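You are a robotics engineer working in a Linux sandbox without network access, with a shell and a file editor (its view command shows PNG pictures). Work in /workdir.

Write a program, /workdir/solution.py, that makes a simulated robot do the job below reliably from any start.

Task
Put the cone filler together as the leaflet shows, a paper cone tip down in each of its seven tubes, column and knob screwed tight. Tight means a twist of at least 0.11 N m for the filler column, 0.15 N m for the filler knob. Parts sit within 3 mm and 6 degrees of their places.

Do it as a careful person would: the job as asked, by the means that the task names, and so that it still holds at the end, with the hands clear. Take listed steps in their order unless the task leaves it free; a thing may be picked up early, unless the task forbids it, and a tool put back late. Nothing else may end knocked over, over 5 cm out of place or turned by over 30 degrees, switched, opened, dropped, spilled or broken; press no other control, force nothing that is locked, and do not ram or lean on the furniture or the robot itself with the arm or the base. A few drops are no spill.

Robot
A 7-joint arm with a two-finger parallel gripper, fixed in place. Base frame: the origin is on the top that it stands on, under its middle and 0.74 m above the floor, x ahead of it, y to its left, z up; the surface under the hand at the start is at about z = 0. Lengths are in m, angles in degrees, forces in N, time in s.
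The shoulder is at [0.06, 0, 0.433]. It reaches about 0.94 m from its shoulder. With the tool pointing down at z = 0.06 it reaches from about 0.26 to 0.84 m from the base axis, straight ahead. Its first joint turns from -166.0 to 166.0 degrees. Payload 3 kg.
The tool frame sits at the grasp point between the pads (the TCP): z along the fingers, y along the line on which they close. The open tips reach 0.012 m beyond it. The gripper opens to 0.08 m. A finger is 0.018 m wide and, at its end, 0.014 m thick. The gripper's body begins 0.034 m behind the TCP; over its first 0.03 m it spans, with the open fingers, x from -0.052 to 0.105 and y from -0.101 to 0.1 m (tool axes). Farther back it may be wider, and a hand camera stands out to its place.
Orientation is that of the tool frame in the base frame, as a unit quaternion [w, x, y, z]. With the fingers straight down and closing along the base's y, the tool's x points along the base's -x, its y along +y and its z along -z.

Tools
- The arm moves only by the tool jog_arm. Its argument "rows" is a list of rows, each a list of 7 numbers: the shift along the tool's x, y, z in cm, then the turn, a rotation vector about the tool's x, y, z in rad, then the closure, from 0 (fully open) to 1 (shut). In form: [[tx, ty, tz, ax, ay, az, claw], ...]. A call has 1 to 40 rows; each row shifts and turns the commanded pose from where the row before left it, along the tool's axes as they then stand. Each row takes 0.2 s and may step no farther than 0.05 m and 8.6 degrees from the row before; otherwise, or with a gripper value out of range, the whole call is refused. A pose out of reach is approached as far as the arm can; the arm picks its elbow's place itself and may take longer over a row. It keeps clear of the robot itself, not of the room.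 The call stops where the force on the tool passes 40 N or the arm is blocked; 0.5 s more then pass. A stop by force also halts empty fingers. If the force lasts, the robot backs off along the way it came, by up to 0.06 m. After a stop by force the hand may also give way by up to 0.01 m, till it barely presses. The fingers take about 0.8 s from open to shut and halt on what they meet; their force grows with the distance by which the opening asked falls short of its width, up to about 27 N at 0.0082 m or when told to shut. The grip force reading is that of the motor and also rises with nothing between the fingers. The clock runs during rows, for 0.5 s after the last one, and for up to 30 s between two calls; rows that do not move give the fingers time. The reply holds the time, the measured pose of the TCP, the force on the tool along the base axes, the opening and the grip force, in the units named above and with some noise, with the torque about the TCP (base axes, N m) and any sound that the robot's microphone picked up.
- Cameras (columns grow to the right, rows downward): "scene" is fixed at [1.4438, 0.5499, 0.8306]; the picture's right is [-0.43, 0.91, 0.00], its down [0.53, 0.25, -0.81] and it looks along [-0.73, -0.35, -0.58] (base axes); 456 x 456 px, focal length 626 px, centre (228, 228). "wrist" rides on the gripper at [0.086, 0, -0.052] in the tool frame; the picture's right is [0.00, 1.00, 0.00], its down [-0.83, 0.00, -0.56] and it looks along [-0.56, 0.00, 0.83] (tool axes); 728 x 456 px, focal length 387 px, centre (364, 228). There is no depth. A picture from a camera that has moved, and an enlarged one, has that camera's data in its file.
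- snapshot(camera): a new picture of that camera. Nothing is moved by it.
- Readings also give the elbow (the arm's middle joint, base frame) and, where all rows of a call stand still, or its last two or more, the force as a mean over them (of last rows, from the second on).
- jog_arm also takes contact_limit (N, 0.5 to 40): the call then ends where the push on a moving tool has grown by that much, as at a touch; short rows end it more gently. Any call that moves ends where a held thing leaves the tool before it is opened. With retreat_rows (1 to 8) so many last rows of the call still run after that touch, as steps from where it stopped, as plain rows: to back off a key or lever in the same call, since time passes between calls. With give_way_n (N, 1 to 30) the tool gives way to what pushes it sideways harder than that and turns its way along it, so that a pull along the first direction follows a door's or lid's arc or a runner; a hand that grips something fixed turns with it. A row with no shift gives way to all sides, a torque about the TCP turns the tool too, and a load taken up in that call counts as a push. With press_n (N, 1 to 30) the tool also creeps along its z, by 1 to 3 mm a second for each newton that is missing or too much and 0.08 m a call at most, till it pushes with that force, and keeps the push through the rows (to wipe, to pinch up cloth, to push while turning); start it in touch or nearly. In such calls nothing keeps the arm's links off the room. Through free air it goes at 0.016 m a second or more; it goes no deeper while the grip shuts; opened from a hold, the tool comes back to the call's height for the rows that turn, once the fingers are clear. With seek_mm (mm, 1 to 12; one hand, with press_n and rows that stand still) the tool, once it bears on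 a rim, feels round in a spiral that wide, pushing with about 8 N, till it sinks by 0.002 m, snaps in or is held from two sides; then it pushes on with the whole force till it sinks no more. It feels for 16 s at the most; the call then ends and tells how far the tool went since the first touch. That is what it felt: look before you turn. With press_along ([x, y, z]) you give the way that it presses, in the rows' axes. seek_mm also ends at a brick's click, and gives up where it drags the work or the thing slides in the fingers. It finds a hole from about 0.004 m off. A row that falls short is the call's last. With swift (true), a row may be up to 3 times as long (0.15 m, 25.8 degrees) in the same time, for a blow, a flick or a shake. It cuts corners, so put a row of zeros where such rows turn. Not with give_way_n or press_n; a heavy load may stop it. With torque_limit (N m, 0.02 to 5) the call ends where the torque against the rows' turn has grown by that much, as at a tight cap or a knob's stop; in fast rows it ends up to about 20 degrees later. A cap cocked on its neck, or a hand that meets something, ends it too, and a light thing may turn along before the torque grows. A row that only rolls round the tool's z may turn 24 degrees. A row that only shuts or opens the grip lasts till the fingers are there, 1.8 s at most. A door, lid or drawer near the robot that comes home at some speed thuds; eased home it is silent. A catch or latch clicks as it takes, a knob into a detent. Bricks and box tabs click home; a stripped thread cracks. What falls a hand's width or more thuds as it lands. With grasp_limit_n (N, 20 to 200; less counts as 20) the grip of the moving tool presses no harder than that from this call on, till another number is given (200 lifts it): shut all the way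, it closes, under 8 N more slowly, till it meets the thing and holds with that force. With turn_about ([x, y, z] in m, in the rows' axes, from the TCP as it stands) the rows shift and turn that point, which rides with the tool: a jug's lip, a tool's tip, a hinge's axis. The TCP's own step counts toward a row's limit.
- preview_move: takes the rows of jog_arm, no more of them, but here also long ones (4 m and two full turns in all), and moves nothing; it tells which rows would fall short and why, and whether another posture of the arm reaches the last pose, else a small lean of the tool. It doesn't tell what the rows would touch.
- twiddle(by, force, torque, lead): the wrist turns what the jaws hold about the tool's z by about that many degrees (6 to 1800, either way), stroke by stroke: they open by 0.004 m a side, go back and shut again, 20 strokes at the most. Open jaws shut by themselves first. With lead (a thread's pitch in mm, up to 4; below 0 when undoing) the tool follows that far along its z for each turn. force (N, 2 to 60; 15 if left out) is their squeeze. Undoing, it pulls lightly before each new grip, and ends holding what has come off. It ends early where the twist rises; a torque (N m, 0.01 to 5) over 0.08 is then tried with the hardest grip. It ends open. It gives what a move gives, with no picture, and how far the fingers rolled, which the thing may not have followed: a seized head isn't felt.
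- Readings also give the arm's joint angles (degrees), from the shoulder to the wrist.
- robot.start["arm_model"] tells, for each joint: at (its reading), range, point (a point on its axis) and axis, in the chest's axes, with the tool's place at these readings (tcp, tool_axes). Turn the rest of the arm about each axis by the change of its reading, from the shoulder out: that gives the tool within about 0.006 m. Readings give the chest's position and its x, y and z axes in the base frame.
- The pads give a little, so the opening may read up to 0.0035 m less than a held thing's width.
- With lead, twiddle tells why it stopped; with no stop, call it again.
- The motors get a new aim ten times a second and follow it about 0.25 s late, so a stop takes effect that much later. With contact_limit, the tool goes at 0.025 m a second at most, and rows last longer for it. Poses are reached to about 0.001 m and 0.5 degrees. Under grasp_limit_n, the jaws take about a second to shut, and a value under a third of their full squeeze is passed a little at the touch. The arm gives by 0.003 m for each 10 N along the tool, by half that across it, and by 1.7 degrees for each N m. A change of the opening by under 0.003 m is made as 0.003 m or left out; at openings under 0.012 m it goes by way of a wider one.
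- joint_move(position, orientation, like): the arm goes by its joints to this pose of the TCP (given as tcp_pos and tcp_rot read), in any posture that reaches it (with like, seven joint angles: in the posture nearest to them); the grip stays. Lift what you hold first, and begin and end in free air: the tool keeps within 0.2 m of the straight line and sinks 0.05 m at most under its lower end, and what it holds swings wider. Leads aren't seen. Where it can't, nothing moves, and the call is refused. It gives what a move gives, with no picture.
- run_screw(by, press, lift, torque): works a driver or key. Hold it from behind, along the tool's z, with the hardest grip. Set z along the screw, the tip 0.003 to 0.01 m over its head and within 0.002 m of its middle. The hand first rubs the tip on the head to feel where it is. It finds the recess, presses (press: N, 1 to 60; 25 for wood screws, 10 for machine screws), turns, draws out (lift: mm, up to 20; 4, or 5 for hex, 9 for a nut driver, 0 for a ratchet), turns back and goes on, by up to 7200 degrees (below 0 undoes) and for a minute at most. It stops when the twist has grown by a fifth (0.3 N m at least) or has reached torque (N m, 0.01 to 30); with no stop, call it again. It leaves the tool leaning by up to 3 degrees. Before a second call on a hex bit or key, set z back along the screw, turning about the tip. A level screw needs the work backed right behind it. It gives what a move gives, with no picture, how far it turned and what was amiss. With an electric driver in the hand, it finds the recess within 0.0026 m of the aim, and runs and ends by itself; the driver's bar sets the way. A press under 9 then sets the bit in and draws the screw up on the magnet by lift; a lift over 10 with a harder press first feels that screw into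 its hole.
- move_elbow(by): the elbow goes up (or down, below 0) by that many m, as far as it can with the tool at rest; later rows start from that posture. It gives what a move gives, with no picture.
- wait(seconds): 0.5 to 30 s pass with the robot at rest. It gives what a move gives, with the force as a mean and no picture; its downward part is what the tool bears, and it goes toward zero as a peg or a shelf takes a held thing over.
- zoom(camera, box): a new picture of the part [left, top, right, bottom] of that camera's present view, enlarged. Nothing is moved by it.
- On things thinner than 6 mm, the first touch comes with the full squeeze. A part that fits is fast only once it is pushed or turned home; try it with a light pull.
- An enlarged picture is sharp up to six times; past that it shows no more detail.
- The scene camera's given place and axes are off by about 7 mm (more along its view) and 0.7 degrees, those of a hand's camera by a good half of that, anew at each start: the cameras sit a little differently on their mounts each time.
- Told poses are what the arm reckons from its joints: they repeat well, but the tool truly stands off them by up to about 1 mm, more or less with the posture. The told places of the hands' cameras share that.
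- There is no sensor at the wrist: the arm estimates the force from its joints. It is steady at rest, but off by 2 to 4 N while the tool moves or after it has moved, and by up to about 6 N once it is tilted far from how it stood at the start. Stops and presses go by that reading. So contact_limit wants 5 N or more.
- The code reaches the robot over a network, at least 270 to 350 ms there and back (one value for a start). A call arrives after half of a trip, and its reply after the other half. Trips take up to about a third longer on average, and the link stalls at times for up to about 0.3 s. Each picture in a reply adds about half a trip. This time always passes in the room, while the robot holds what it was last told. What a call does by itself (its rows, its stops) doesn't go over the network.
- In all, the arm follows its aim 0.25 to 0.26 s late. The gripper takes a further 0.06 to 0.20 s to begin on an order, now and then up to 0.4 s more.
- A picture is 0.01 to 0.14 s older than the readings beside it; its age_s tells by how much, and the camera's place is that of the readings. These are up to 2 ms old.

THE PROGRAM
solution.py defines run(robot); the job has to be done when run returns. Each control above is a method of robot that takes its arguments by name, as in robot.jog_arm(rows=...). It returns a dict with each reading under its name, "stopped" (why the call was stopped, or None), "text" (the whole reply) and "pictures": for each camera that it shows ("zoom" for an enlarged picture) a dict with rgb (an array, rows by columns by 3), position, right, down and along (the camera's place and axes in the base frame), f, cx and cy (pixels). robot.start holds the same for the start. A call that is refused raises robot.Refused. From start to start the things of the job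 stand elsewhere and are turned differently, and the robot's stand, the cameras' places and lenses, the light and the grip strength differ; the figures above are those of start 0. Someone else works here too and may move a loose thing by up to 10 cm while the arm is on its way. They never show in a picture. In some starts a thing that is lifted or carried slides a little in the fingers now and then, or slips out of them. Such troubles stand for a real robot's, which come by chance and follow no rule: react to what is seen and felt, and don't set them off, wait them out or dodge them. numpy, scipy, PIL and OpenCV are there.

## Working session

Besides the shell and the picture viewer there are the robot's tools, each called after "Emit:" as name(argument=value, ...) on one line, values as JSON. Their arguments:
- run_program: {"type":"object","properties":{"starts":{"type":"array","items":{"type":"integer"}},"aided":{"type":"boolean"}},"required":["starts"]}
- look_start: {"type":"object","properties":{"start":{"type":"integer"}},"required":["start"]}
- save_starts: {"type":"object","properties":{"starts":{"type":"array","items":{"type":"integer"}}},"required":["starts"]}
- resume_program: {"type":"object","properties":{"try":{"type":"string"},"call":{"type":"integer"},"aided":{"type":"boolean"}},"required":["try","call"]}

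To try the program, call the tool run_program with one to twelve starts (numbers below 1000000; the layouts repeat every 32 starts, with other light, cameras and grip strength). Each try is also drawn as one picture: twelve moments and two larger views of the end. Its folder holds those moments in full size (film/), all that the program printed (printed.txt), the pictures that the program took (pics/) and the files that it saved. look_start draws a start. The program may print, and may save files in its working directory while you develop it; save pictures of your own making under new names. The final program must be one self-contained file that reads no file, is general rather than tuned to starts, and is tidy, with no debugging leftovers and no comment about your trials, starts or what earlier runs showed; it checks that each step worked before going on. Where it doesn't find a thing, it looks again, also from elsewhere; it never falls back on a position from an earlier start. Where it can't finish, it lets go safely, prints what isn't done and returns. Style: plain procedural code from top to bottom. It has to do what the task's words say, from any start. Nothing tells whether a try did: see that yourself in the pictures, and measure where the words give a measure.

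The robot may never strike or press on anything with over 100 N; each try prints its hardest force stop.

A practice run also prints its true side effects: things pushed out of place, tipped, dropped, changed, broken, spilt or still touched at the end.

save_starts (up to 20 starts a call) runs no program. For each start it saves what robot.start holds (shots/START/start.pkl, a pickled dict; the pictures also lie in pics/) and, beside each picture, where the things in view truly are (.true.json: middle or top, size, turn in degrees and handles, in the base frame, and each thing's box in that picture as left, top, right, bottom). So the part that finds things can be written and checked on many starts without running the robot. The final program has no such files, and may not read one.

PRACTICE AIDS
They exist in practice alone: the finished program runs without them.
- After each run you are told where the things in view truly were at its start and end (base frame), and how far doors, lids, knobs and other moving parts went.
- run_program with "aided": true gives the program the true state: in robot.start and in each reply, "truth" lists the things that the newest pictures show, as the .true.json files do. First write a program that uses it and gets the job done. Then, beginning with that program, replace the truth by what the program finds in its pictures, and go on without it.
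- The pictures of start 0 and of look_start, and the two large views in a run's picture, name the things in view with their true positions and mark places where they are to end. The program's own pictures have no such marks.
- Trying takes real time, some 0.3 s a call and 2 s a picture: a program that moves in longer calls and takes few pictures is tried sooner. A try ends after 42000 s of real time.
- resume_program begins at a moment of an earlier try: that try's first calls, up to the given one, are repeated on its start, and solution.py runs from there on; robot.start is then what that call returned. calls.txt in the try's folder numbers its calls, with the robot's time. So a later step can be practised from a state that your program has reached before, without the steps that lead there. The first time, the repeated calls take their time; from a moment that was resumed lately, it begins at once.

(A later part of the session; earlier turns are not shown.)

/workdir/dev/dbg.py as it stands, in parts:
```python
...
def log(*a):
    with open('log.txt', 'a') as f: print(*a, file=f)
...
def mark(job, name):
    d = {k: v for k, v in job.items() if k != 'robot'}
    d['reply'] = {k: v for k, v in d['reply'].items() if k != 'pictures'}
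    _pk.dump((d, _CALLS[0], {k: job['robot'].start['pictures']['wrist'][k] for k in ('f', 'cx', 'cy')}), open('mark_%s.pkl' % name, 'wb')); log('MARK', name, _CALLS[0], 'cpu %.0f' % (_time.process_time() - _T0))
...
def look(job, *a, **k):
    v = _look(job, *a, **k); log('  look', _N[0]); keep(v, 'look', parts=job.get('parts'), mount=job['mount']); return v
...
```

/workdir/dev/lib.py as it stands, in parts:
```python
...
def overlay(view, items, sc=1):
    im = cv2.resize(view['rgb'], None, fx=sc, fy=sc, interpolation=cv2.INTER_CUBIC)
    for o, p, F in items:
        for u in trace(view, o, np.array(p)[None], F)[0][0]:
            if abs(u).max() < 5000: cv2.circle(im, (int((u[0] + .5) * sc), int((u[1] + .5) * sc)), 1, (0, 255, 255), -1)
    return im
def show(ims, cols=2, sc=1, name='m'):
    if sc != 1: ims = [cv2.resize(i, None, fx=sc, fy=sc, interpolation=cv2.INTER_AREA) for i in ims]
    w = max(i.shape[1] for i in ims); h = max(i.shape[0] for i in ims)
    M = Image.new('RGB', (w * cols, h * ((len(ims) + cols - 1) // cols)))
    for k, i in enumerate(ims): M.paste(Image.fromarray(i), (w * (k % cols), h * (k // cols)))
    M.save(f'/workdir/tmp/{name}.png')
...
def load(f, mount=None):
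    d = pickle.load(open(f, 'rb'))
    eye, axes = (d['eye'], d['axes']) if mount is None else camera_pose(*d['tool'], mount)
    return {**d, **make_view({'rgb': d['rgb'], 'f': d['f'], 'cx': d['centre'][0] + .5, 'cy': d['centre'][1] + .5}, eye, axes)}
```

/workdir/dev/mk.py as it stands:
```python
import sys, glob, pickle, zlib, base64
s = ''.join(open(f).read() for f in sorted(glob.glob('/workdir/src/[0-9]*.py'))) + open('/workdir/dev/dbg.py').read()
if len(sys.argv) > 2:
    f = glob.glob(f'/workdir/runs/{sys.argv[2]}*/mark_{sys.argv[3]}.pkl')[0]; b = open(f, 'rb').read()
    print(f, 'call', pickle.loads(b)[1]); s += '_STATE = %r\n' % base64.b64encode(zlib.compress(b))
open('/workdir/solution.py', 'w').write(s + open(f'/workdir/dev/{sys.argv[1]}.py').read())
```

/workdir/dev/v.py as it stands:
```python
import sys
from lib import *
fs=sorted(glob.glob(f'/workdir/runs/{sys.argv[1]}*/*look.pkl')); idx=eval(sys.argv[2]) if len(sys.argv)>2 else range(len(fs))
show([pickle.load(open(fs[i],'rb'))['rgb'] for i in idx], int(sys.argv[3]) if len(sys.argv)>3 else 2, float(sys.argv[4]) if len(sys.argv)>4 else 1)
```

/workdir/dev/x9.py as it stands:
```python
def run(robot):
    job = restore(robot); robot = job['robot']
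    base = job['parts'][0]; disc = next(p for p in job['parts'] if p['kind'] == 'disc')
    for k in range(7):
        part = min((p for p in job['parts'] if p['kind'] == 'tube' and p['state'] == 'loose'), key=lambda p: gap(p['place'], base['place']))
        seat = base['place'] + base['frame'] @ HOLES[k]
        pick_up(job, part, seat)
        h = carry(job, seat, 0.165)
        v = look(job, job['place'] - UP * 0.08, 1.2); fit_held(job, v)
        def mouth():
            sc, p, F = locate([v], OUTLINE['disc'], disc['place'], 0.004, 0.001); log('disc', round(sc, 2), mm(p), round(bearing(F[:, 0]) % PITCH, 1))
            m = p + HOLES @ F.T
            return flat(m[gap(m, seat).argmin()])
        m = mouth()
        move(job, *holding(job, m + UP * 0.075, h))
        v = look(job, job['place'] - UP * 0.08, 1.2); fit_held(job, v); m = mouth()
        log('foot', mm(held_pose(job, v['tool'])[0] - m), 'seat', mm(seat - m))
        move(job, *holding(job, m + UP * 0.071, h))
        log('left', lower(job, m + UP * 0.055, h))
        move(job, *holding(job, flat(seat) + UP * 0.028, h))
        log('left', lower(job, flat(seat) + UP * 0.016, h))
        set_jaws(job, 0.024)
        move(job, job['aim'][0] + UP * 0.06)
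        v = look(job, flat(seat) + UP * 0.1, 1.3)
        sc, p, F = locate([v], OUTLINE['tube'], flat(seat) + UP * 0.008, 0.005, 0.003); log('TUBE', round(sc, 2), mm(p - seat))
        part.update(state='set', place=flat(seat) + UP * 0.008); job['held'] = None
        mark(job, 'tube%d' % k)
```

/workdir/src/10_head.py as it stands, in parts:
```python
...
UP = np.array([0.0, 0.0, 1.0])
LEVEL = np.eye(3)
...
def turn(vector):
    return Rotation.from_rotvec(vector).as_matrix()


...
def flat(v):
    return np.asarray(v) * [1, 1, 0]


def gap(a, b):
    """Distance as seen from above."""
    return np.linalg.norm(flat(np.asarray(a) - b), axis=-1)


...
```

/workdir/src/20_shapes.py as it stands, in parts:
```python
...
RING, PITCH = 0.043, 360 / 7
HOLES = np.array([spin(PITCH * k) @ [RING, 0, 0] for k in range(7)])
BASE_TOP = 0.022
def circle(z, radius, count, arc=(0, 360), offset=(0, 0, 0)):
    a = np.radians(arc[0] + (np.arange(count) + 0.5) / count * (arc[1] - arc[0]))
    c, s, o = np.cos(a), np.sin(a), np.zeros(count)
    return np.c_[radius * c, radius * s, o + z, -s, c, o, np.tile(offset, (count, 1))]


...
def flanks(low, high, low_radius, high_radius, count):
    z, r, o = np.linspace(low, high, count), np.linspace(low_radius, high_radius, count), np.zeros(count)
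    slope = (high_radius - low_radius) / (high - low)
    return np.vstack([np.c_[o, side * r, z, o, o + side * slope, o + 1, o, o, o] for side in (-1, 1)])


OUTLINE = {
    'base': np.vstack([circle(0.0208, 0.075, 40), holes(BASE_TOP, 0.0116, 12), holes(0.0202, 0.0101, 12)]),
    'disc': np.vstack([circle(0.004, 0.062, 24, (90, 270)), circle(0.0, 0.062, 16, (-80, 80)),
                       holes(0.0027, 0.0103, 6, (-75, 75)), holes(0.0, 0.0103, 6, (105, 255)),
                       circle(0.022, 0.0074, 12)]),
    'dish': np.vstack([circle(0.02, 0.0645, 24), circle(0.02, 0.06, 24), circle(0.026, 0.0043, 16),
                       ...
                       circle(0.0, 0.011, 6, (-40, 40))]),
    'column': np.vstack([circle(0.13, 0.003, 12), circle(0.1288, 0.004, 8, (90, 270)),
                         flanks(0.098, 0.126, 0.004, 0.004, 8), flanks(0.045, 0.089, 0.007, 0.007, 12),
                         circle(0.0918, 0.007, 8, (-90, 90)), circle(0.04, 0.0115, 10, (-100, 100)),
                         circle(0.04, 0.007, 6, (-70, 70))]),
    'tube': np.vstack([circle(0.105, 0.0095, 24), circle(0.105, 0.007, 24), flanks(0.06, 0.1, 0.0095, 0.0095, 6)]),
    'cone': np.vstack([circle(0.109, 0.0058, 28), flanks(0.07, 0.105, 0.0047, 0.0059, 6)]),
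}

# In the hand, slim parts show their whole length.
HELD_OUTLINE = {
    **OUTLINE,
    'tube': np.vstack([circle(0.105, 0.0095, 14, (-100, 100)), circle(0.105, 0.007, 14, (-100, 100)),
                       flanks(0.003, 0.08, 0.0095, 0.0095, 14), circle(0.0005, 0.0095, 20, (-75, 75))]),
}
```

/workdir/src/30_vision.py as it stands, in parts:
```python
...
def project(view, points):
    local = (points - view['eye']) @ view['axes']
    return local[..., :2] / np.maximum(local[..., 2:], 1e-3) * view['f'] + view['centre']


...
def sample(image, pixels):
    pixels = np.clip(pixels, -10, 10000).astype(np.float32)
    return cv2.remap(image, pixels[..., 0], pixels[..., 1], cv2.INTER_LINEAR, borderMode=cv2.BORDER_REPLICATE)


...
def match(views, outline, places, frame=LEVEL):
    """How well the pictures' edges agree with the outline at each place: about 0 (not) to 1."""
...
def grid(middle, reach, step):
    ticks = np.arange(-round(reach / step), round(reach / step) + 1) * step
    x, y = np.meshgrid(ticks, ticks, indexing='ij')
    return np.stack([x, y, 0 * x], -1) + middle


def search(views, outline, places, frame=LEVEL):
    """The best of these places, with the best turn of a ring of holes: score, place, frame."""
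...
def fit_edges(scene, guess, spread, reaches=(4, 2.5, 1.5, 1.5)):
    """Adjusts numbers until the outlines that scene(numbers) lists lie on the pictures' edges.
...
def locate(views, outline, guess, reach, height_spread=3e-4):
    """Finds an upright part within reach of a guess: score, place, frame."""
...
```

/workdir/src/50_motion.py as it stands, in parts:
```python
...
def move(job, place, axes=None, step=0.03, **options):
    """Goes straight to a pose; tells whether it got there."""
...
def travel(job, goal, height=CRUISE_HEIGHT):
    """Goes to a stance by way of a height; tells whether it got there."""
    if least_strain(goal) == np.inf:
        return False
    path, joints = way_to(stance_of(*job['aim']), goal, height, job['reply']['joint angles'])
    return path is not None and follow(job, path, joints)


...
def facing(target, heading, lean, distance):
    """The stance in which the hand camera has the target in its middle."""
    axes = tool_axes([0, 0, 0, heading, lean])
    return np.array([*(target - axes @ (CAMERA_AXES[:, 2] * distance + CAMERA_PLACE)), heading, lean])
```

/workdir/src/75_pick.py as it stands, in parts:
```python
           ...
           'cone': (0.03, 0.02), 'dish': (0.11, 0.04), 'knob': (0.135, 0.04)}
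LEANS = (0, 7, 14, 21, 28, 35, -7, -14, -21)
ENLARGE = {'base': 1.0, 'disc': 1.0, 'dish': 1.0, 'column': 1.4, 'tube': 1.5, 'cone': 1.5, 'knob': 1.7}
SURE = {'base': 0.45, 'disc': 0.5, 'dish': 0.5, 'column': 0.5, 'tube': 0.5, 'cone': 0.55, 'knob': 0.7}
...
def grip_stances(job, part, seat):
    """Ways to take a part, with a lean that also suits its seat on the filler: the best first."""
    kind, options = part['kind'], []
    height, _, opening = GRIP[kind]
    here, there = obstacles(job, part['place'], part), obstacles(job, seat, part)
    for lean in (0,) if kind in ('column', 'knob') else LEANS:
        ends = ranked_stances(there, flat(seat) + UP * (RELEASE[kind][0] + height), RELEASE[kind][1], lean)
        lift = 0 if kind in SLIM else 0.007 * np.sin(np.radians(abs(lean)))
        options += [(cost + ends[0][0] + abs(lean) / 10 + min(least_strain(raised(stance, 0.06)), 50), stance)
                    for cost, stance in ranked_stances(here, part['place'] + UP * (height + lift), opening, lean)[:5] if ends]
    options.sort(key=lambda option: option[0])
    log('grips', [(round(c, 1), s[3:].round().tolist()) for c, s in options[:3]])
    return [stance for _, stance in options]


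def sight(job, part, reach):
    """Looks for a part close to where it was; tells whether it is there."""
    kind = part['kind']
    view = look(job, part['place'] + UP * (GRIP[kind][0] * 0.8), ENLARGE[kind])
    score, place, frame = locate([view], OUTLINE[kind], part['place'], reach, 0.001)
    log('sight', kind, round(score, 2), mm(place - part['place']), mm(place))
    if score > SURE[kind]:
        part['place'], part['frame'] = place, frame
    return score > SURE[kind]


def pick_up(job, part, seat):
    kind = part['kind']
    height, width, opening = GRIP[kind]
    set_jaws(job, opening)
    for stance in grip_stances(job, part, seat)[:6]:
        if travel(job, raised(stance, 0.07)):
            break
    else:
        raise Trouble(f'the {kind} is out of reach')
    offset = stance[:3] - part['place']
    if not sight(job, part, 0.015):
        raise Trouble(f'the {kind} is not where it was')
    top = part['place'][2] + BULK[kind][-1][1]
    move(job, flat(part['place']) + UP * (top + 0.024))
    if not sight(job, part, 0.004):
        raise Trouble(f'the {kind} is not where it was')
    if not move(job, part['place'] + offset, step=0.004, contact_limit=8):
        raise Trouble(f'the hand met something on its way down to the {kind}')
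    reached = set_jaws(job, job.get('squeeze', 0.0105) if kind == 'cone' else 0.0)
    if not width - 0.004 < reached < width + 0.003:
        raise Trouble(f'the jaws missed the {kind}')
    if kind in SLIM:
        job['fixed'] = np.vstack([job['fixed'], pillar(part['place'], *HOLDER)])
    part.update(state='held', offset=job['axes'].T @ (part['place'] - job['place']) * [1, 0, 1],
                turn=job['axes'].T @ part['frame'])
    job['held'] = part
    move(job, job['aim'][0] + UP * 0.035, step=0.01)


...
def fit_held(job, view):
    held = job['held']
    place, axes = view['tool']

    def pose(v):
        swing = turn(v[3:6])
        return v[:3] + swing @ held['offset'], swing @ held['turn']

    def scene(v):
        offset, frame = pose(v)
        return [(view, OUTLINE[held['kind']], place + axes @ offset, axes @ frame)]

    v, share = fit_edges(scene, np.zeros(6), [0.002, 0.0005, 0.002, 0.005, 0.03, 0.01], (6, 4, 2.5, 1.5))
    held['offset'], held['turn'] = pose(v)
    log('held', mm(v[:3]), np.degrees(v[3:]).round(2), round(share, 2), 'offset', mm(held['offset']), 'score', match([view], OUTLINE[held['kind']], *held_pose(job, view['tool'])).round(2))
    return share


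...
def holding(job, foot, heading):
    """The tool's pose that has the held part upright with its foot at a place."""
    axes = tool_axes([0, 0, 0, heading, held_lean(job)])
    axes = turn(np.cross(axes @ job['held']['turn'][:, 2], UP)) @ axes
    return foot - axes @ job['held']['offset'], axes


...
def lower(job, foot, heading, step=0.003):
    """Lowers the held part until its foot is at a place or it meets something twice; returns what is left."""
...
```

View /workdir/tmp/m.png

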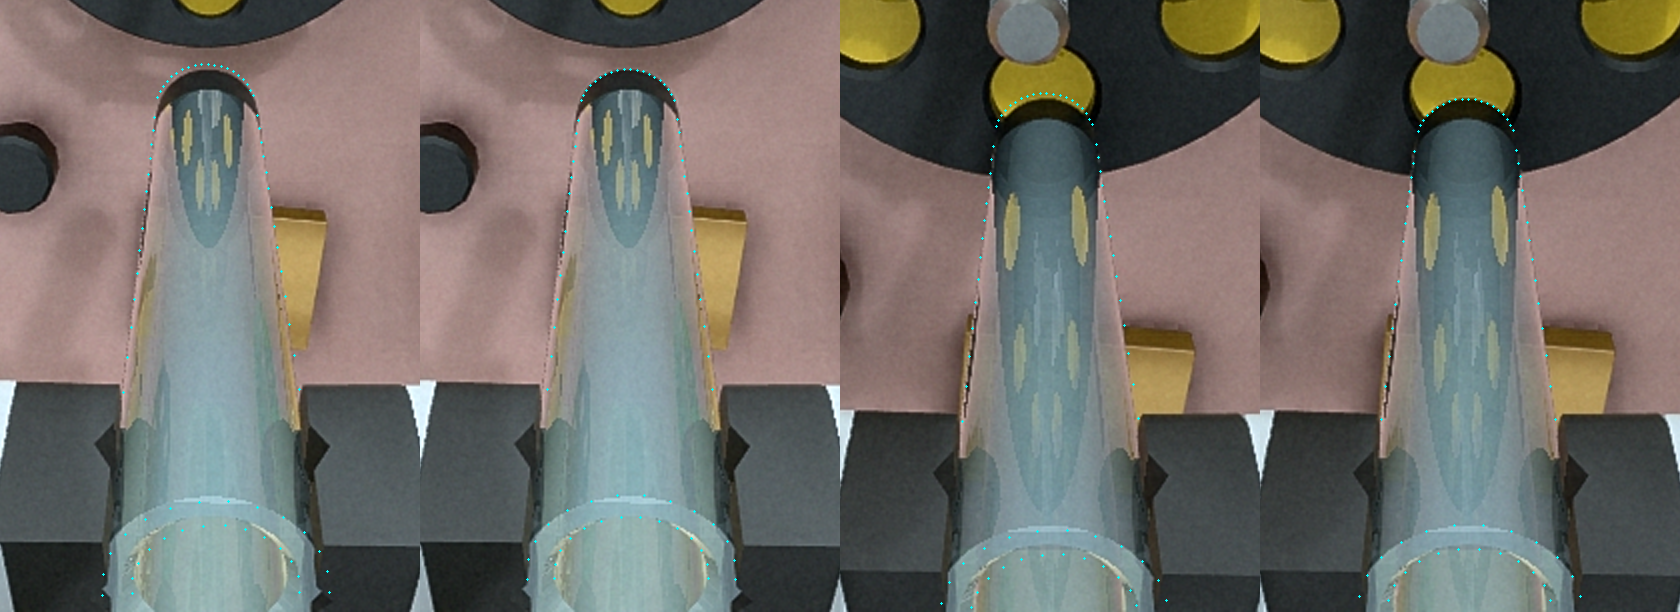

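```bash
cd /workdir && python3 - <<'EOF'
s=open('src/20_shapes.py').read()
s=s.replace("circle(0.105, 0.0095, 14, (-100, 100)), circle(0.105, 0.007, 14, (-100, 100)),\n                       flanks(0.003, 0.08, 0.0095, 0.0095, 14)","circle(0.105, 0.0095, 10, (-50, 50)), circle(0.105, 0.007, 10, (-50, 50)),\n                       flanks(0.003, 0.07, 0.0095, 0.0095, 10)")
open('src/20_shapes.py','w').write(s)
s=open('src/75_pick.py').read()
s=s.replace("return [(view, OUTLINE[held['kind']], place + axes @ offset, axes @ frame)]","return [(view, HELD_OUTLINE[held['kind']], place + axes @ offset, axes @ frame)]").replace("match([view], OUTLINE[held['kind']]","match([view], HELD_OUTLINE[held['kind']]")
s=s.replace("[0.002, 0.0005, 0.002, 0.005, 0.03, 0.01]","[0.0001, 0.0003, 0.0004, 0.005, 0.02, 0.01]")
open('src/75_pick.py','w').write(s)
s=open('dev/x9.py').read()
s=s.replace("for k in range(7)","for k in range(1)")
s=s.replace("move(job, *holding(job, flat(seat) + UP * 0.028, h))","log('left', lower(job, flat(seat) + UP * 0.028, h, 0.01))")
s=s.replace("        mark(job, 'tube%d' % k)","""        mark(job, 'tube%d' % k)
        for hd, lean in ((0, 30), (-90, 30), (-180, 30), (-90, -15), (0, -15)):
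            if travel(job, facing(flat(seat) + UP * 0.113, hd, lean, 0.16), 0.2):
                look(job, flat(seat) + UP * 0.113, 4)""")
open('dev/x9.py','w').write(s)
EOF
python3 dev/mk.py x9 018 disc
```

```text
/workdir/runs/018_start1/mark_disc.pkl call 252
```

Emit:
resume_program(try="018_start1", call=252)

```text
start 1: the program ran to its end; ended at 673 s after 43 calls; force stops 0; side effects: none; picture: runs/020_start1/film.png
truly, at the start (base frame, m): filler base middle [0.07, -0.529, 0.017], turned 13.0 degrees; guide disc middle [-0.017, -0.754, 0.011], turned -25.0 degrees; cone tube middle [0.196, -0.81, 0.059], turned 98.0 degrees; paper cone middle [0.254, -0.393, 0.061], turned 92.0 degrees; cone tube middle [0.19, -0.768, 0.059], turned 98.0 degrees; paper cone middle [0.252, -0.351, 0.061], turned 92.0 degrees; cone tube middle [0.184, -0.726, 0.059], turned 98.0 degrees; paper cone middle [0.25, -0.309, 0.061], turned 92.0 degrees; cone tube middle [0.179, -0.685, 0.059], turned 98.0 degrees; paper cone middle [0.249, -0.267, 0.061], turned 92.0 degrees; cone tube middle [0.143, -0.796, 0.059], turned 98.0 degrees; paper cone middle [0.203, -0.374, 0.061], turned 92.0 degrees; cone tube middle [0.138, -0.754, 0.059], turned 98.0 degrees; paper cone middle [0.201, -0.332, 0.061], turned 92.0 degrees; cone tube middle [0.132, -0.712, 0.059], turned 98.0 degrees; paper cone middle [0.2, -0.29, 0.061], turned 92.0 degrees
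truly, at the end (base frame, m): filler base middle [0.07, -0.529, 0.017], turned 13.0 degrees; guide disc middle [0.071, -0.529, 0.073], turned 65.0 degrees; cone tube middle [0.196, -0.81, 0.059], turned 98.0 degrees; paper cone middle [0.254, -0.393, 0.061], turned 92.0 degrees; cone tube middle [0.19, -0.768, 0.059], turned 98.0 degrees; paper cone middle [0.252, -0.351, 0.061], turned 92.0 degrees; cone tube middle [0.184, -0.726, 0.059], turned 98.0 degrees; paper cone middle [0.25, -0.309, 0.061], turned 92.0 degrees; cone tube middle [0.113, -0.529, 0.063], turned 22.0 degrees; paper cone middle [0.249, -0.267, 0.061], turned 92.0 degrees; cone tube middle [0.143, -0.796, 0.059], turned 98.0 degrees; paper cone middle [0.203, -0.374, 0.061], turned 92.0 degrees; cone tube middle [0.138, -0.754, 0.059], turned 98.0 degrees; paper cone middle [0.201, -0.332, 0.061], turned 92.0 degrees; cone tube middle [0.132, -0.712, 0.059], turned 98.0 degrees; paper cone middle [0.2, -0.29, 0.061], turned 92.0 degrees
```

```bash
cd /workdir && grep -E '^[a-zA-Z]|NOT|REF|TEXT' runs/020*/log.txt | sed 's/np.float64//g' | cut -c1-150;  cd dev; python3 v.py 020 "range(-6,0)" 3 0.7
```

```text
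grips [((5.4), [76.0, 14.0]), ((5.4), [-104.0, 14.0]), ((5.5), [-104.0, -14.0])]
sight tube 0.68 [-0.6, 0.2, 2.8] [178.9, -687.0, 8.8]
sight tube 0.59 [0.4, -0.2, -0.5] [179.3, -687.2, 8.3]
ends [((2.4), [-0.0, 14.0]), ((2.4), [-12.0, 14.0]), ((2.6), [12.0, 14.0])]
held [0.0, -0.6, 0.5] [-0.48 -0.73 -0.5 ] 0.8 offset [-25.3, 0.4, 96.8] score [0.6]
disc 0.84 [71.4, -529.8, 63.2] 1.7
held [-0.0, -0.1, 0.0] [-0.01 -0.05 -0.01] 0.8 offset [-25.4, 0.3, 96.8] score [0.61]
disc 0.71 [71.3, -529.9, 63.0] 1.7
foot [0.7, 0.3, 74.4] seat [-1.0, -1.9, 0.1]
left 0.0
left 0.0
left 0.0
TUBE 0.53 [-0.2, 0.3, 12.3]
MARK tube0 276 cpu 2
```

View /workdir/tmp/m.png

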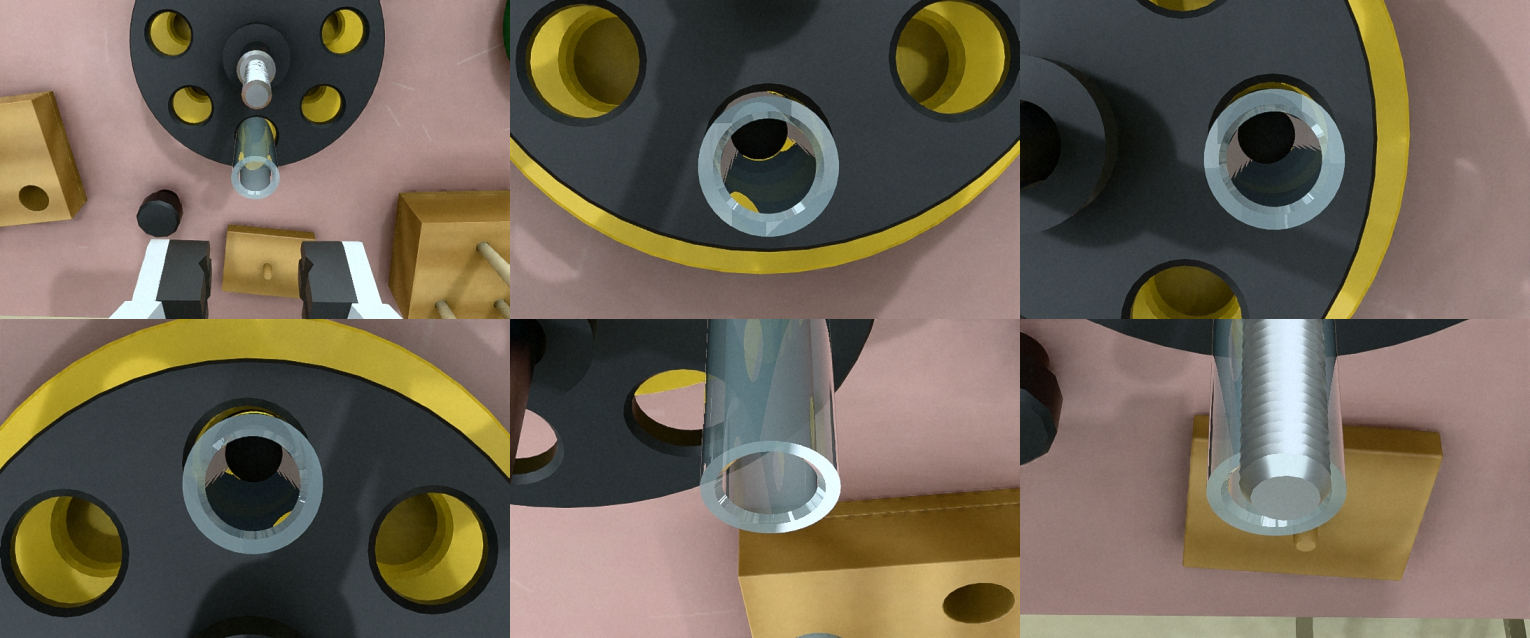

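```bash
cd /workdir && cat > dev/t6.py <<'EOF'
from lib import *
fs=sorted(glob.glob('../runs/020_start1/*look.pkl')); ims=[]
V=[load(f) for f in fs[-5:-1]]; b=V[0]['parts'][0]; seat=b['place']+b['frame']@HOLES[0]
P=[]
for v in V:
    O=np.vstack([circle(0.105,0.0095,40),circle(0.104,0.007,40)])
    sc,p,F=search([v],O,grid(flat(seat)+UP*.01,.003,.0001))
    x,share=fit_edges(lambda x:[(v,np.vstack([circle(0.105,x[2],40),circle(0.104,x[3],40)]),np.array([x[0],x[1],0.010]),LEVEL)],[*p[:2],.0095,.007],[.003,.003,.001,.001],(6,4,2.5,1.5))
    print(sc,(x[:2]-seat[:2])*1e3,x[2:]*1e3,share)
    # radial profile
    a=np.linspace(0,2*np.pi,200); r=np.linspace(.006,.0105,46)
    pts=np.array([x[0],x[1],.115])+r[:,None,None]*np.c_[np.cos(a),np.sin(a),0*a]
    pr=sample(v['rgb'].astype(np.float32),project(v,pts)); d=np.linalg.norm(np.diff(pr,axis=0),axis=2).mean(1); print(d.round().astype(int).tolist())
EOF
cd dev; python3 t6.py
```

```text
0.4322910389949401 [0.33655275 0.33665762] [9.79620122 7.08106088] 0.375
[25, 28, 16, 11, 12, 11, 16, 18, 17, 26, 31, 18, 12, 10, 8, 8, 6, 6, 7, 6, 5, 9, 7, 5, 4, 3, 4, 3, 3, 4, 6, 12, 22, 24, 22, 21, 20, 26, 23, 17, 19, 23, 25, 6, 5]
0.40701523643894894 [0.09604577 0.15251512] [9.7426517  6.64858372] 1.0
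[5, 5, 5, 7, 21, 73, 71, 17, 7, 5, 4, 5, 5, 4, 5, 6, 26, 14, 4, 3, 3, 4, 3, 3, 3, 3, 3, 3, 4, 4, 3, 3, 4, 4, 4, 10, 44, 127, 25, 10, 6, 6, 6, 6, 7]
0.40904670628184536 [-0.50295683  0.52516302] [9.74253258 6.64951302] 0.9625
[10, 9, 8, 8, 15, 50, 58, 26, 8, 5, 4, 4, 4, 4, 4, 5, 22, 15, 4, 3, 3, 3, 3, 3, 3, 3, 3, 3, 3, 3, 3, 3, 3, 3, 3, 9, 30, 101, 35, 17, 16, 11, 7, 7, 6]
0.41400445874681646 [0.91056395 0.05939553] [9.80575455 6.70641872] 0.9375
[13, 14, 14, 12, 15, 16, 12, 11, 11, 11, 10, 11, 11, 11, 12, 10, 30, 44, 14, 4, 3, 3, 3, 2, 2, 3, 2, 2, 3, 2, 3, 2, 2, 3, 3, 5, 11, 64, 67, 28, 12, 9, 9, 7, 5]
```

```bash
cd /workdir && cat > dev/t6.py <<'EOF'
from lib import *
np.set_printoptions(precision=2,suppress=True,linewidth=200)
fs=sorted(glob.glob('../runs/015_start1/*look.pkl'))[1:-1]
V=[load(f) for f in fs[::2]]; 
def col(x):
    return np.vstack([flanks(0.045,0.086,x[0],x[0],12),circle(x[1],x[0],10,(-70,70)),circle(x[2],x[3],10,(-70,70)),circle(x[4],x[0],8,(-70,70)),flanks(0.096,0.101,x[5],x[5],4),circle(x[4],x[6],12,(-100,100)),circle(x[7],x[8],10,(-60,60)),circle(0,x[8],10,(-60,60))])
for v in V:
    sc,p,F=locate([v],OUTLINE['base'],v['parts'][0]['place'],.003,.001)
    x,share=fit_edges(lambda x:[(v,col(x),p+UP*.022+[x[9],x[10],0],LEVEL)],[.007,.0918,.093,.0058,.04,.004,.0115,.012,.012,0,0],[.0005]*9+[.0002]*2,(4,2.5,1.5))
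    print(x*1e3,share)
ims=[overlay(v,[(col(x),p+UP*.022,LEVEL)],2)[:,500:950]]
fs=sorted(glob.glob('../runs/009_start1/*look.pkl'))[-6:]
v=load(fs[2]); part=next(p for p in v['parts'] if p['kind']=='cone')
sc,p,F=locate([v],OUTLINE['cone'],part['place'],.012)
def cone(x): return np.vstack([circle(0.109,x[0],28),flanks(0.04,0.1,x[1],x[2],12)])
x,share=fit_edges(lambda x:[(v,cone(x),np.array([x[3],x[4],.006]),turn([x[5],x[6],0]))],[.006,.0035,.0057,*p[:2],0,0],[.001]*5+[.01]*2,(6,4,2.5,1.5)); print('cone',x*1e3,share)
ims+=[overlay(v,[(cone(x),np.array([x[3],x[4],.006]),turn([x[5],x[6],0]))],2)[:,500:950]]
show(ims,2)
EOF
cd dev; python3 t6.py
```

```text
[ 6.95 92.45 93.27  5.46 39.66  3.87 11.41 13.11 12.04  0.06  0.  ] 0.7613636363636364
[ 6.96 92.38 93.85  5.95 39.59  3.86 11.42 13.11 12.04 -0.05 -0.16] 0.8068181818181818
[ 6.99 92.42 92.94  5.95 39.6   3.93 11.37 13.18 12.05 -0.24 -0.16] 0.7840909090909091
[ 6.96 92.57 92.49  5.43 39.79  4.05 11.38 13.1  11.98 -0.3   0.06] 0.8181818181818182
[ 6.97 91.27 93.05  5.82 39.96  4.01 11.36 12.88 11.85 -0.27  0.25] 0.7272727272727273
[ 6.96 91.76 93.12  5.63 39.98  4.05 11.37 12.88 11.8  -0.15  0.32] 0.6590909090909091
cone [   5.81    3.96    5.85  200.54 -291.26    1.06   -1.93] 0.8846153846153846
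```

View /workdir/tmp/m.png

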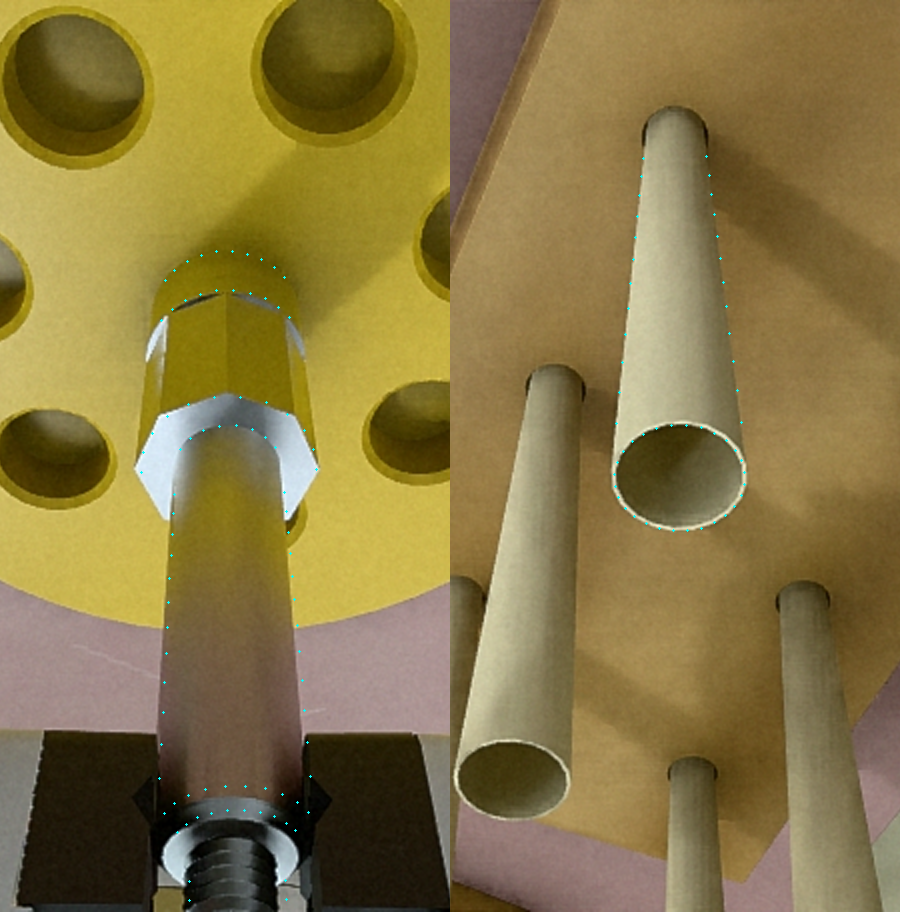

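```bash
cd /workdir && python3 - <<'EOF'
s=open('src/20_shapes.py').read()
a=s.index("    'column':")
s=s[:a]+"""    'column': np.vstack([circle(0.13, 0.003, 12), circle(0.1288, 0.004, 8, (90, 270)),
                         flanks(0.099, 0.126, 0.004, 0.004, 8), flanks(0.045, 0.089, 0.007, 0.007, 12),
                         circle(0.093, 0.007, 8, (-70, 70)), circle(0.0942, 0.0058, 8, (-70, 70)),
                         circle(0.04, 0.0114, 10, (-100, 100)), circle(0.04, 0.007, 6, (-70, 70))]),
    'tube': np.vstack([circle(0.105, 0.0097, 28), circle(0.105, 0.0076, 12), circle(0.104, 0.0066, 12),
                       flanks(0.06, 0.1, 0.0097, 0.0097, 6)]),
    'cone': np.vstack([circle(0.109, 0.0058, 28), flanks(0.06, 0.103, 0.0046, 0.0059, 8)]),
}
# In the hand, slim parts show their whole length, and the pads hide the sides of their tops.
HELD_OUTLINE = {
    **OUTLINE,
    'tube': np.vstack([circle(0.105, 0.0097, 10, (-50, 50)), circle(0.105, 0.0076, 10, (-50, 50)),
                       flanks(0.003, 0.07, 0.0097, 0.0097, 10), circle(0.0005, 0.0097, 20, (-75, 75))]),
    'cone': np.vstack([circle(0.109, 0.0058, 14, (-60, 60)), flanks(0.003, 0.08, 0.0028, 0.0052, 14),
                       circle(0.0, 0.0027, 12, (-70, 70))]),
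}
"""
open('src/20_shapes.py','w').write(s)
s=open('dev/x9.py').read()
s=s.replace("for k in range(1)","for k in range(1, 7)")
s=s[:s.index("        for hd, lean in")].replace("UP * 0.008","UP * 0.01")
open('dev/x9.py','w').write(s)
EOF
sed -i "s/LEANS = (0, 7, 14, 21, 28, 35, -7, -14, -21)/LEANS = (0, 7, 14, 21, 28, 35, -7, -14)/" src/75_pick.py
python3 dev/mk.py x9 020 tube0
```

```text
/workdir/runs/020_start1/mark_tube0.pkl call 276
```

Emit:
resume_program(try="020_start1", call=276)

```text
start 1: the program crashed; ended at 658 s after 7 calls; force stops 0; side effects: none; picture: runs/021_start1/film.png
truly, at the start (base frame, m): filler base middle [0.07, -0.529, 0.017], turned 13.0 degrees; guide disc middle [-0.017, -0.754, 0.011], turned -25.0 degrees; cone tube middle [0.196, -0.81, 0.059], turned 98.0 degrees; paper cone middle [0.254, -0.393, 0.061], turned 92.0 degrees; cone tube middle [0.19, -0.768, 0.059], turned 98.0 degrees; paper cone middle [0.252, -0.351, 0.061], turned 92.0 degrees; cone tube middle [0.184, -0.726, 0.059], turned 98.0 degrees; paper cone middle [0.25, -0.309, 0.061], turned 92.0 degrees; cone tube middle [0.179, -0.685, 0.059], turned 98.0 degrees; paper cone middle [0.249, -0.267, 0.061], turned 92.0 degrees; cone tube middle [0.143, -0.796, 0.059], turned 98.0 degrees; paper cone middle [0.203, -0.374, 0.061], turned 92.0 degrees; cone tube middle [0.138, -0.754, 0.059], turned 98.0 degrees; paper cone middle [0.201, -0.332, 0.061], turned 92.0 degrees; cone tube middle [0.132, -0.712, 0.059], turned 98.0 degrees; paper cone middle [0.2, -0.29, 0.061], turned 92.0 degrees
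truly, at the end (base frame, m): filler base middle [0.07, -0.529, 0.017], turned 13.0 degrees; guide disc middle [0.071, -0.529, 0.073], turned 65.0 degrees; cone tube middle [0.196, -0.81, 0.059], turned 98.0 degrees; paper cone middle [0.254, -0.393, 0.061], turned 92.0 degrees; cone tube middle [0.19, -0.768, 0.059], turned 98.0 degrees; paper cone middle [0.252, -0.351, 0.061], turned 92.0 degrees; cone tube middle [0.184, -0.726, 0.059], turned 98.0 degrees; paper cone middle [0.25, -0.309, 0.061], turned 92.0 degrees; cone tube middle [0.113, -0.53, 0.063], turned 22.0 degrees; paper cone middle [0.249, -0.267, 0.061], turned 92.0 degrees; cone tube middle [0.143, -0.796, 0.059], turned 98.0 degrees; paper cone middle [0.203, -0.374, 0.061], turned 92.0 degrees; cone tube middle [0.138, -0.754, 0.059], turned 98.0 degrees; paper cone middle [0.201, -0.332, 0.061], turned 92.0 degrees; cone tube middle [0.132, -0.712, 0.059], turned 98.0 degrees; paper cone middle [0.2, -0.29, 0.061], turned 92.0 degrees
Traceback (most recent call last):
  File "solution.py", line 886, in run
    pick_up(job, part, seat)
    ~~~~~~~^^^^^^^^^^^^^^^^^
  File "solution.py", line 749, in pick_up
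    raise Trouble(f'the {kind} is not where it was')
<run_path>.Trouble: the tube is not where it was
```

```bash
cd /workdir && grep -E '^[a-zA-Z]|NOT|REF|TEXT' runs/021*/log.txt | grep -v 'left 0.0$' | sed 's/np.float64//g' | cut -c1-130;  cd dev; python3 v.py 021 "range(-4,0)" 2 0.8
```

```text
grips [((6.4), [-60.0, -14.0]), ((6.6), [-72.0, -14.0]), ((6.8), [-48.0, -14.0])]
sight tube 0.73 [0.0, 1.0, 0.6] [132.2, -713.4, 6.6]
sight tube 0.41 [-0.5, 0.0, 0.1] [131.7, -713.4, 6.7]Traceback (most recent call last):
  File "/workdir/dev/v.py", line 4, in <module>
    show([pickle.load(open(fs[i],'rb'))['rgb'] for i in idx], int(sys.argv[3]) if len(sys.argv)>3 else 2, float(sys.argv[4]) if len(sys.argv)>4 else 1)
                           ~~^^^
IndexError: list index out of range
```

View /workdir/tmp/m.png

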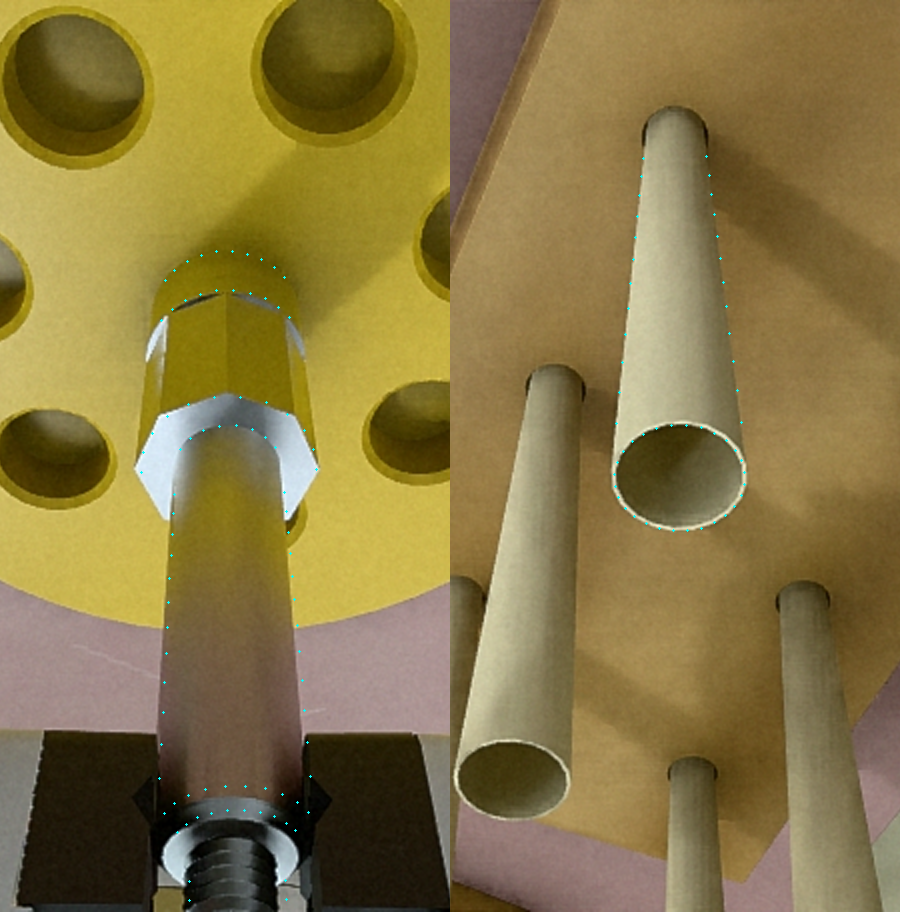

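```bash
cd /workdir && cat > dev/t7.py <<'EOF'
import sys
from lib import *
fs=sorted(glob.glob(f'../runs/{sys.argv[1]}*/*look.pkl')); ims=[]; kind=sys.argv[3]
for i in eval(sys.argv[2]):
    v=load(fs[i]); part=min((p for p in v['parts'] if p['kind']==kind and p['state']=='loose'),key=lambda p:gap(p['place'],v['tool'][0]))
    sc,p,F=locate([v],OUTLINE[kind],part['place'],.01,.001); print(sc,match([v],OUTLINE[kind],p,F),(p-part['place'])*1e3, v['grain'])
    ims.append(overlay(v,[(OUTLINE[kind],p,F)]))
show(ims,2)
EOF
cd dev; python3 t7.py 021 "[0,1]" tube
```

```text
0.7289794817761371 [0.744279] [0.0145168  1.01584445 0.59795736] 0.057955704629421234
0.41383701734812295 [0.51688368] [-0.53582704  0.03436599  0.05723011] 0.06693507730960846
```

View /workdir/tmp/m.png

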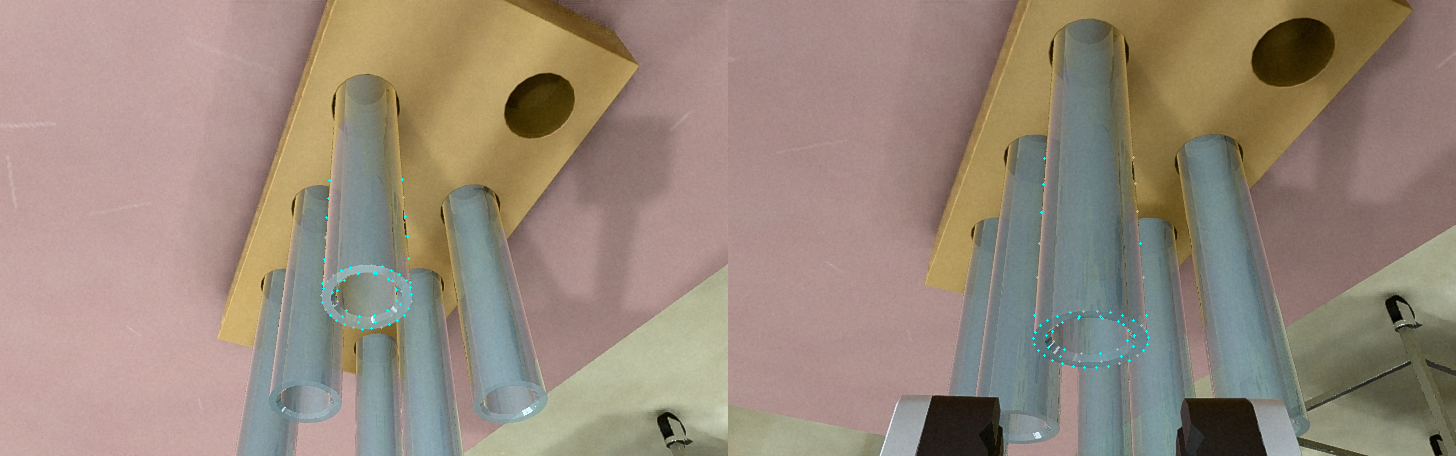

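```bash
cd /workdir && python3 - <<'EOF'
s=open('src/75_pick.py').read()
s=s.replace("abs(lean) / 10 +","max(lean / 12, -lean / 3) +")
s=s.replace("def sight(job, part, reach):","def sight(job, part, reach, leniency=0.0):").replace("score > SURE[kind]","score > SURE[kind] - leniency").replace("sight(job, part, 0.004)","sight(job, part, 0.003, 0.2)")
open('src/75_pick.py','w').write(s)
EOF
python3 dev/mk.py x9 020 tube0
```

```text
/workdir/runs/020_start1/mark_tube0.pkl call 276
```

Emit:
resume_program(try="020_start1", call=276)

```text
start 1: the program ran to its end; ended at 900 s after 150 calls; force stops 0; side effects: none; picture: runs/022_start1/film.png
truly, at the start (base frame, m): filler base middle [0.07, -0.529, 0.017], turned 13.0 degrees; guide disc middle [-0.017, -0.754, 0.011], turned -25.0 degrees; cone tube middle [0.196, -0.81, 0.059], turned 98.0 degrees; paper cone middle [0.254, -0.393, 0.061], turned 92.0 degrees; cone tube middle [0.19, -0.768, 0.059], turned 98.0 degrees; paper cone middle [0.252, -0.351, 0.061], turned 92.0 degrees; cone tube middle [0.184, -0.726, 0.059], turned 98.0 degrees; paper cone middle [0.25, -0.309, 0.061], turned 92.0 degrees; cone tube middle [0.179, -0.685, 0.059], turned 98.0 degrees; paper cone middle [0.249, -0.267, 0.061], turned 92.0 degrees; cone tube middle [0.143, -0.796, 0.059], turned 98.0 degrees; paper cone middle [0.203, -0.374, 0.061], turned 92.0 degrees; cone tube middle [0.138, -0.754, 0.059], turned 98.0 degrees; paper cone middle [0.201, -0.332, 0.061], turned 92.0 degrees; cone tube middle [0.132, -0.712, 0.059], turned 98.0 degrees; paper cone middle [0.2, -0.29, 0.061], turned 92.0 degrees
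truly, at the end (base frame, m): filler base middle [0.07, -0.529, 0.017], turned 13.0 degrees; guide disc middle [0.071, -0.529, 0.073], turned 64.0 degrees; cone tube middle [0.097, -0.563, 0.063], turned -112.0 degrees; paper cone middle [0.254, -0.393, 0.061], turned 92.0 degrees; cone tube middle [0.032, -0.548, 0.063], turned -95.0 degrees; paper cone middle [0.252, -0.351, 0.061], turned 92.0 degrees; cone tube middle [0.061, -0.488, 0.063], turned 162.0 degrees; paper cone middle [0.25, -0.309, 0.061], turned 92.0 degrees; cone tube middle [0.113, -0.53, 0.063], turned 22.0 degrees; paper cone middle [0.249, -0.267, 0.061], turned 92.0 degrees; cone tube middle [0.061, -0.572, 0.063], turned -135.0 degrees; paper cone middle [0.203, -0.374, 0.061], turned 92.0 degrees; cone tube middle [0.031, -0.51, 0.063], turned 166.0 degrees; paper cone middle [0.201, -0.332, 0.061], turned 92.0 degrees; cone tube middle [0.097, -0.496, 0.063], turned -121.0 degrees; paper cone middle [0.2, -0.29, 0.061], turned 92.0 degrees
```

```bash
cd /workdir && grep -E '^[a-zA-Z]|NOT|REF|TEXT' runs/022*/log.txt | grep -v 'left 0.0$' | sed 's/np.float64//g' | cut -c1-110;  cd dev; python3 v.py 022 "range(-4,0)" 2 0.8
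```

```text
grips [((6.8), [-60.0, 14.0]), ((7.2), [-252.0, 21.0]), ((7.3), [-48.0, 14.0])]
sight tube 0.77 [-0.3, 0.9, 0.1] [131.9, -713.6, 6.1]
sight tube 0.72 [-0.1, -0.0, 0.1] [131.9, -713.6, 6.3]
ends [((3.9), [82.0, 14.0]), ((4.2), [-266.0, 14.0]), ((5.4), [70.0, 14.0])]
held [-0.0, -0.4, -0.1] [-0.    0.38 -0.01] 0.55 offset [-23.5, -0.4, 97.1] score [0.3]
disc 0.74 [71.4, -530.2, 63.2] 0.2
held [0.0, -0.2, 0.1] [-0.13  0.98 -0.13] 0.55 offset [-21.9, -0.3, 97.6] score [0.38]
disc 0.61 [71.3, -529.8, 63.5] 0.4
foot [-0.5, -2.0, 74.8] seat [-0.8, -0.8, 0.1]
  #296 jog_ t681 [96.3, -496.3, 127.6, 82.0, 12.9] q [-86, 28, -5, 140, -35, -1, -137] F [-1.1, 1.0, 0.7] M [-
  #298 jog_ t684 [96.4, -496.8, 127.3, 82.0, 12.9] q [-86, 28, -5, 140, -35, -1, -137] F [-0.7, 0.8, 0.2] M [-
left 0.011289218757950609
TUBE 0.64 [-0.3, 0.6, 10.0]
MARK tube1 302 cpu 2
grips [((6.9), [76.0, 14.0]), ((7.1), [-104.0, 14.0]), ((7.1), [64.0, 14.0])]
sight tube 0.74 [-0.1, 1.4, 0.9] [185.5, -727.7, 6.9]
sight tube 0.7 [-0.0, 0.3, -0.8] [185.5, -727.4, 6.2]
ends [((4.1), [-222.0, 14.0]), ((4.6), [-210.0, 14.0]), ((4.8), [-234.0, 14.0])]
held [0.0, -0.5, -0.1] [-0.16 -0.4  -0.14] 0.98 offset [-24.9, -0.2, 96.7] score [0.81]
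disc 0.77 [70.0, -530.8, 64.0] 0.8
held [-0.0, -0.0, -0.0] [-0.03 -0.04 -0.03] 0.87 offset [-25.0, -0.2, 96.7] score [0.73]
disc 0.67 [70.5, -529.7, 64.3] 0.8
foot [-0.0, -1.2, 75.1] seat [0.4, -0.6, 0.1]
TUBE 0.66 [-0.5, 0.5, 10.0]
MARK tube2 325 cpu 4
grips [((6.7), [-252.0, 21.0]), ((7.0), [-252.0, 28.0]), ((7.1), [-252.0, 14.0])]
sight tube 0.67 [0.0, -0.2, 1.0] [137.6, -755.1, 7.0]
sight tube 0.71 [0.8, -0.1, -0.8] [138.4, -755.2, 6.1]
ends [((2.7), [-165.0, 21.0]), ((3.1), [-177.0, 21.0]), ((3.4), [-153.0, 21.0])]
held [-0.1, -0.3, -0.9] [-0.3  -0.28 -0.48] 0.88 offset [-36.4, 0.5, 92.1] score [0.71]
disc 0.71 [70.2, -530.8, 64.0] 0.3
held [-0.0, -0.2, -0.2] [-0.12  0.02 -0.2 ] 0.85 offset [-36.4, 0.7, 92.0] score [0.74]
disc 0.63 [70.0, -530.6, 63.9] 0.3
foot [0.2, -0.6, 74.8] seat [0.3, 0.4, 0.1]
TUBE 0.69 [-0.2, 1.1, 9.9]
MARK tube3 353 cpu 6
grips [((5.8), [76.0, 21.0]), ((6.1), [76.0, 14.0]), ((6.2), [64.0, 21.0])]
sight tube 0.73 [0.8, 1.4, 0.5] [191.0, -769.0, 6.5]
sight tube 0.7 [0.4, -0.3, 0.2] [191.4, -769.3, 6.7]
ends [((2.4), [-117.0, 21.0]), ((2.9), [-105.0, 21.0]), ((3.0), [-129.0, 21.0])]
held [0.0, -0.6, -0.0] [-0.31 -0.32 -0.49] 0.8 offset [-35.8, 0.2, 93.0] score [0.65]
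disc 0.64 [70.7, -530.5, 63.5] 50.8
held [-0.0, 0.1, -0.0] [ 0.01 -0.06  0.02] 0.77 offset [-35.9, 0.3, 92.9] score [0.7]
disc 0.52 [70.7, -530.3, 63.6] 50.7
foot [0.6, -0.0, 75.3] seat [-0.2, -0.6, 0.1]
TUBE 0.68 [1.2, 0.7, 10.0]
MARK tube4 377 cpu 7
grips [((5.3), [-192.0, 21.0]), ((5.3), [-204.0, 21.0]), ((5.6), [-204.0, 28.0])]
sight tube 0.78 [-0.4, 2.4, 0.0] [143.1, -796.1, 6.0]
sight tube 0.77 [0.3, 0.0, 0.3] [143.4, -796.0, 6.3]
ends [((2.5), [-66.0, 21.0]), ((3.1), [-78.0, 21.0]), ((3.1), [-54.0, 21.0])]
held [-0.0, 0.2, -0.3] [ 0.05 -0.21  0.07] 0.8 offset [-36.2, 0.0, 92.2] score [0.65]
disc 0.59 [71.5, -530.5, 63.7] 51.0
held [-0.0, 0.1, -0.1] [ 0.04 -0.05  0.06] 0.83 offset [-36.3, 0.1, 92.1] score [0.68]
disc 0.48 [70.6, -530.8, 63.8] 51.0
foot [1.2, -0.3, 74.8] seat [-0.1, 0.3, 0.1]
TUBE 0.65 [-0.2, 0.0, 10.1]
MARK tube5 400 cpu 9
grips [((11.1), [88.0, 28.0]), ((11.1), [-260.0, 28.0]), ((11.1), [76.0, 28.0])]
sight tube 0.78 [-0.3, 2.7, 1.1] [195.9, -810.4, 7.1]
sight tube 0.82 [0.1, -0.0, -0.2] [196.0, -810.5, 6.9]
ends [((7.6), [-122.0, 28.0]), ((11.2), [22.0, 28.0]), ((16.6), [10.0, 28.0])]
held [-0.0, -0.3, -0.3] [-0.11 -0.28 -0.24] 0.93 offset [-47.0, 0.1, 87.6] score [0.7]
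disc 0.54 [71.9, -529.9, 63.3] 50.8
held [-0.0, 0.0, 0.0] [ 0.03 -0.02  0.06] 0.88 offset [-47.1, -0.0, 87.7] score [0.7]
disc 0.45 [71.0, -529.9, 63.3] 50.9
foot [0.6, 0.1, 74.8] seat [-0.5, -0.3, 0.1]
TUBE 0.74 [-0.5, 0.9, 10.6]
MARK tube6 426 cpu 11
```

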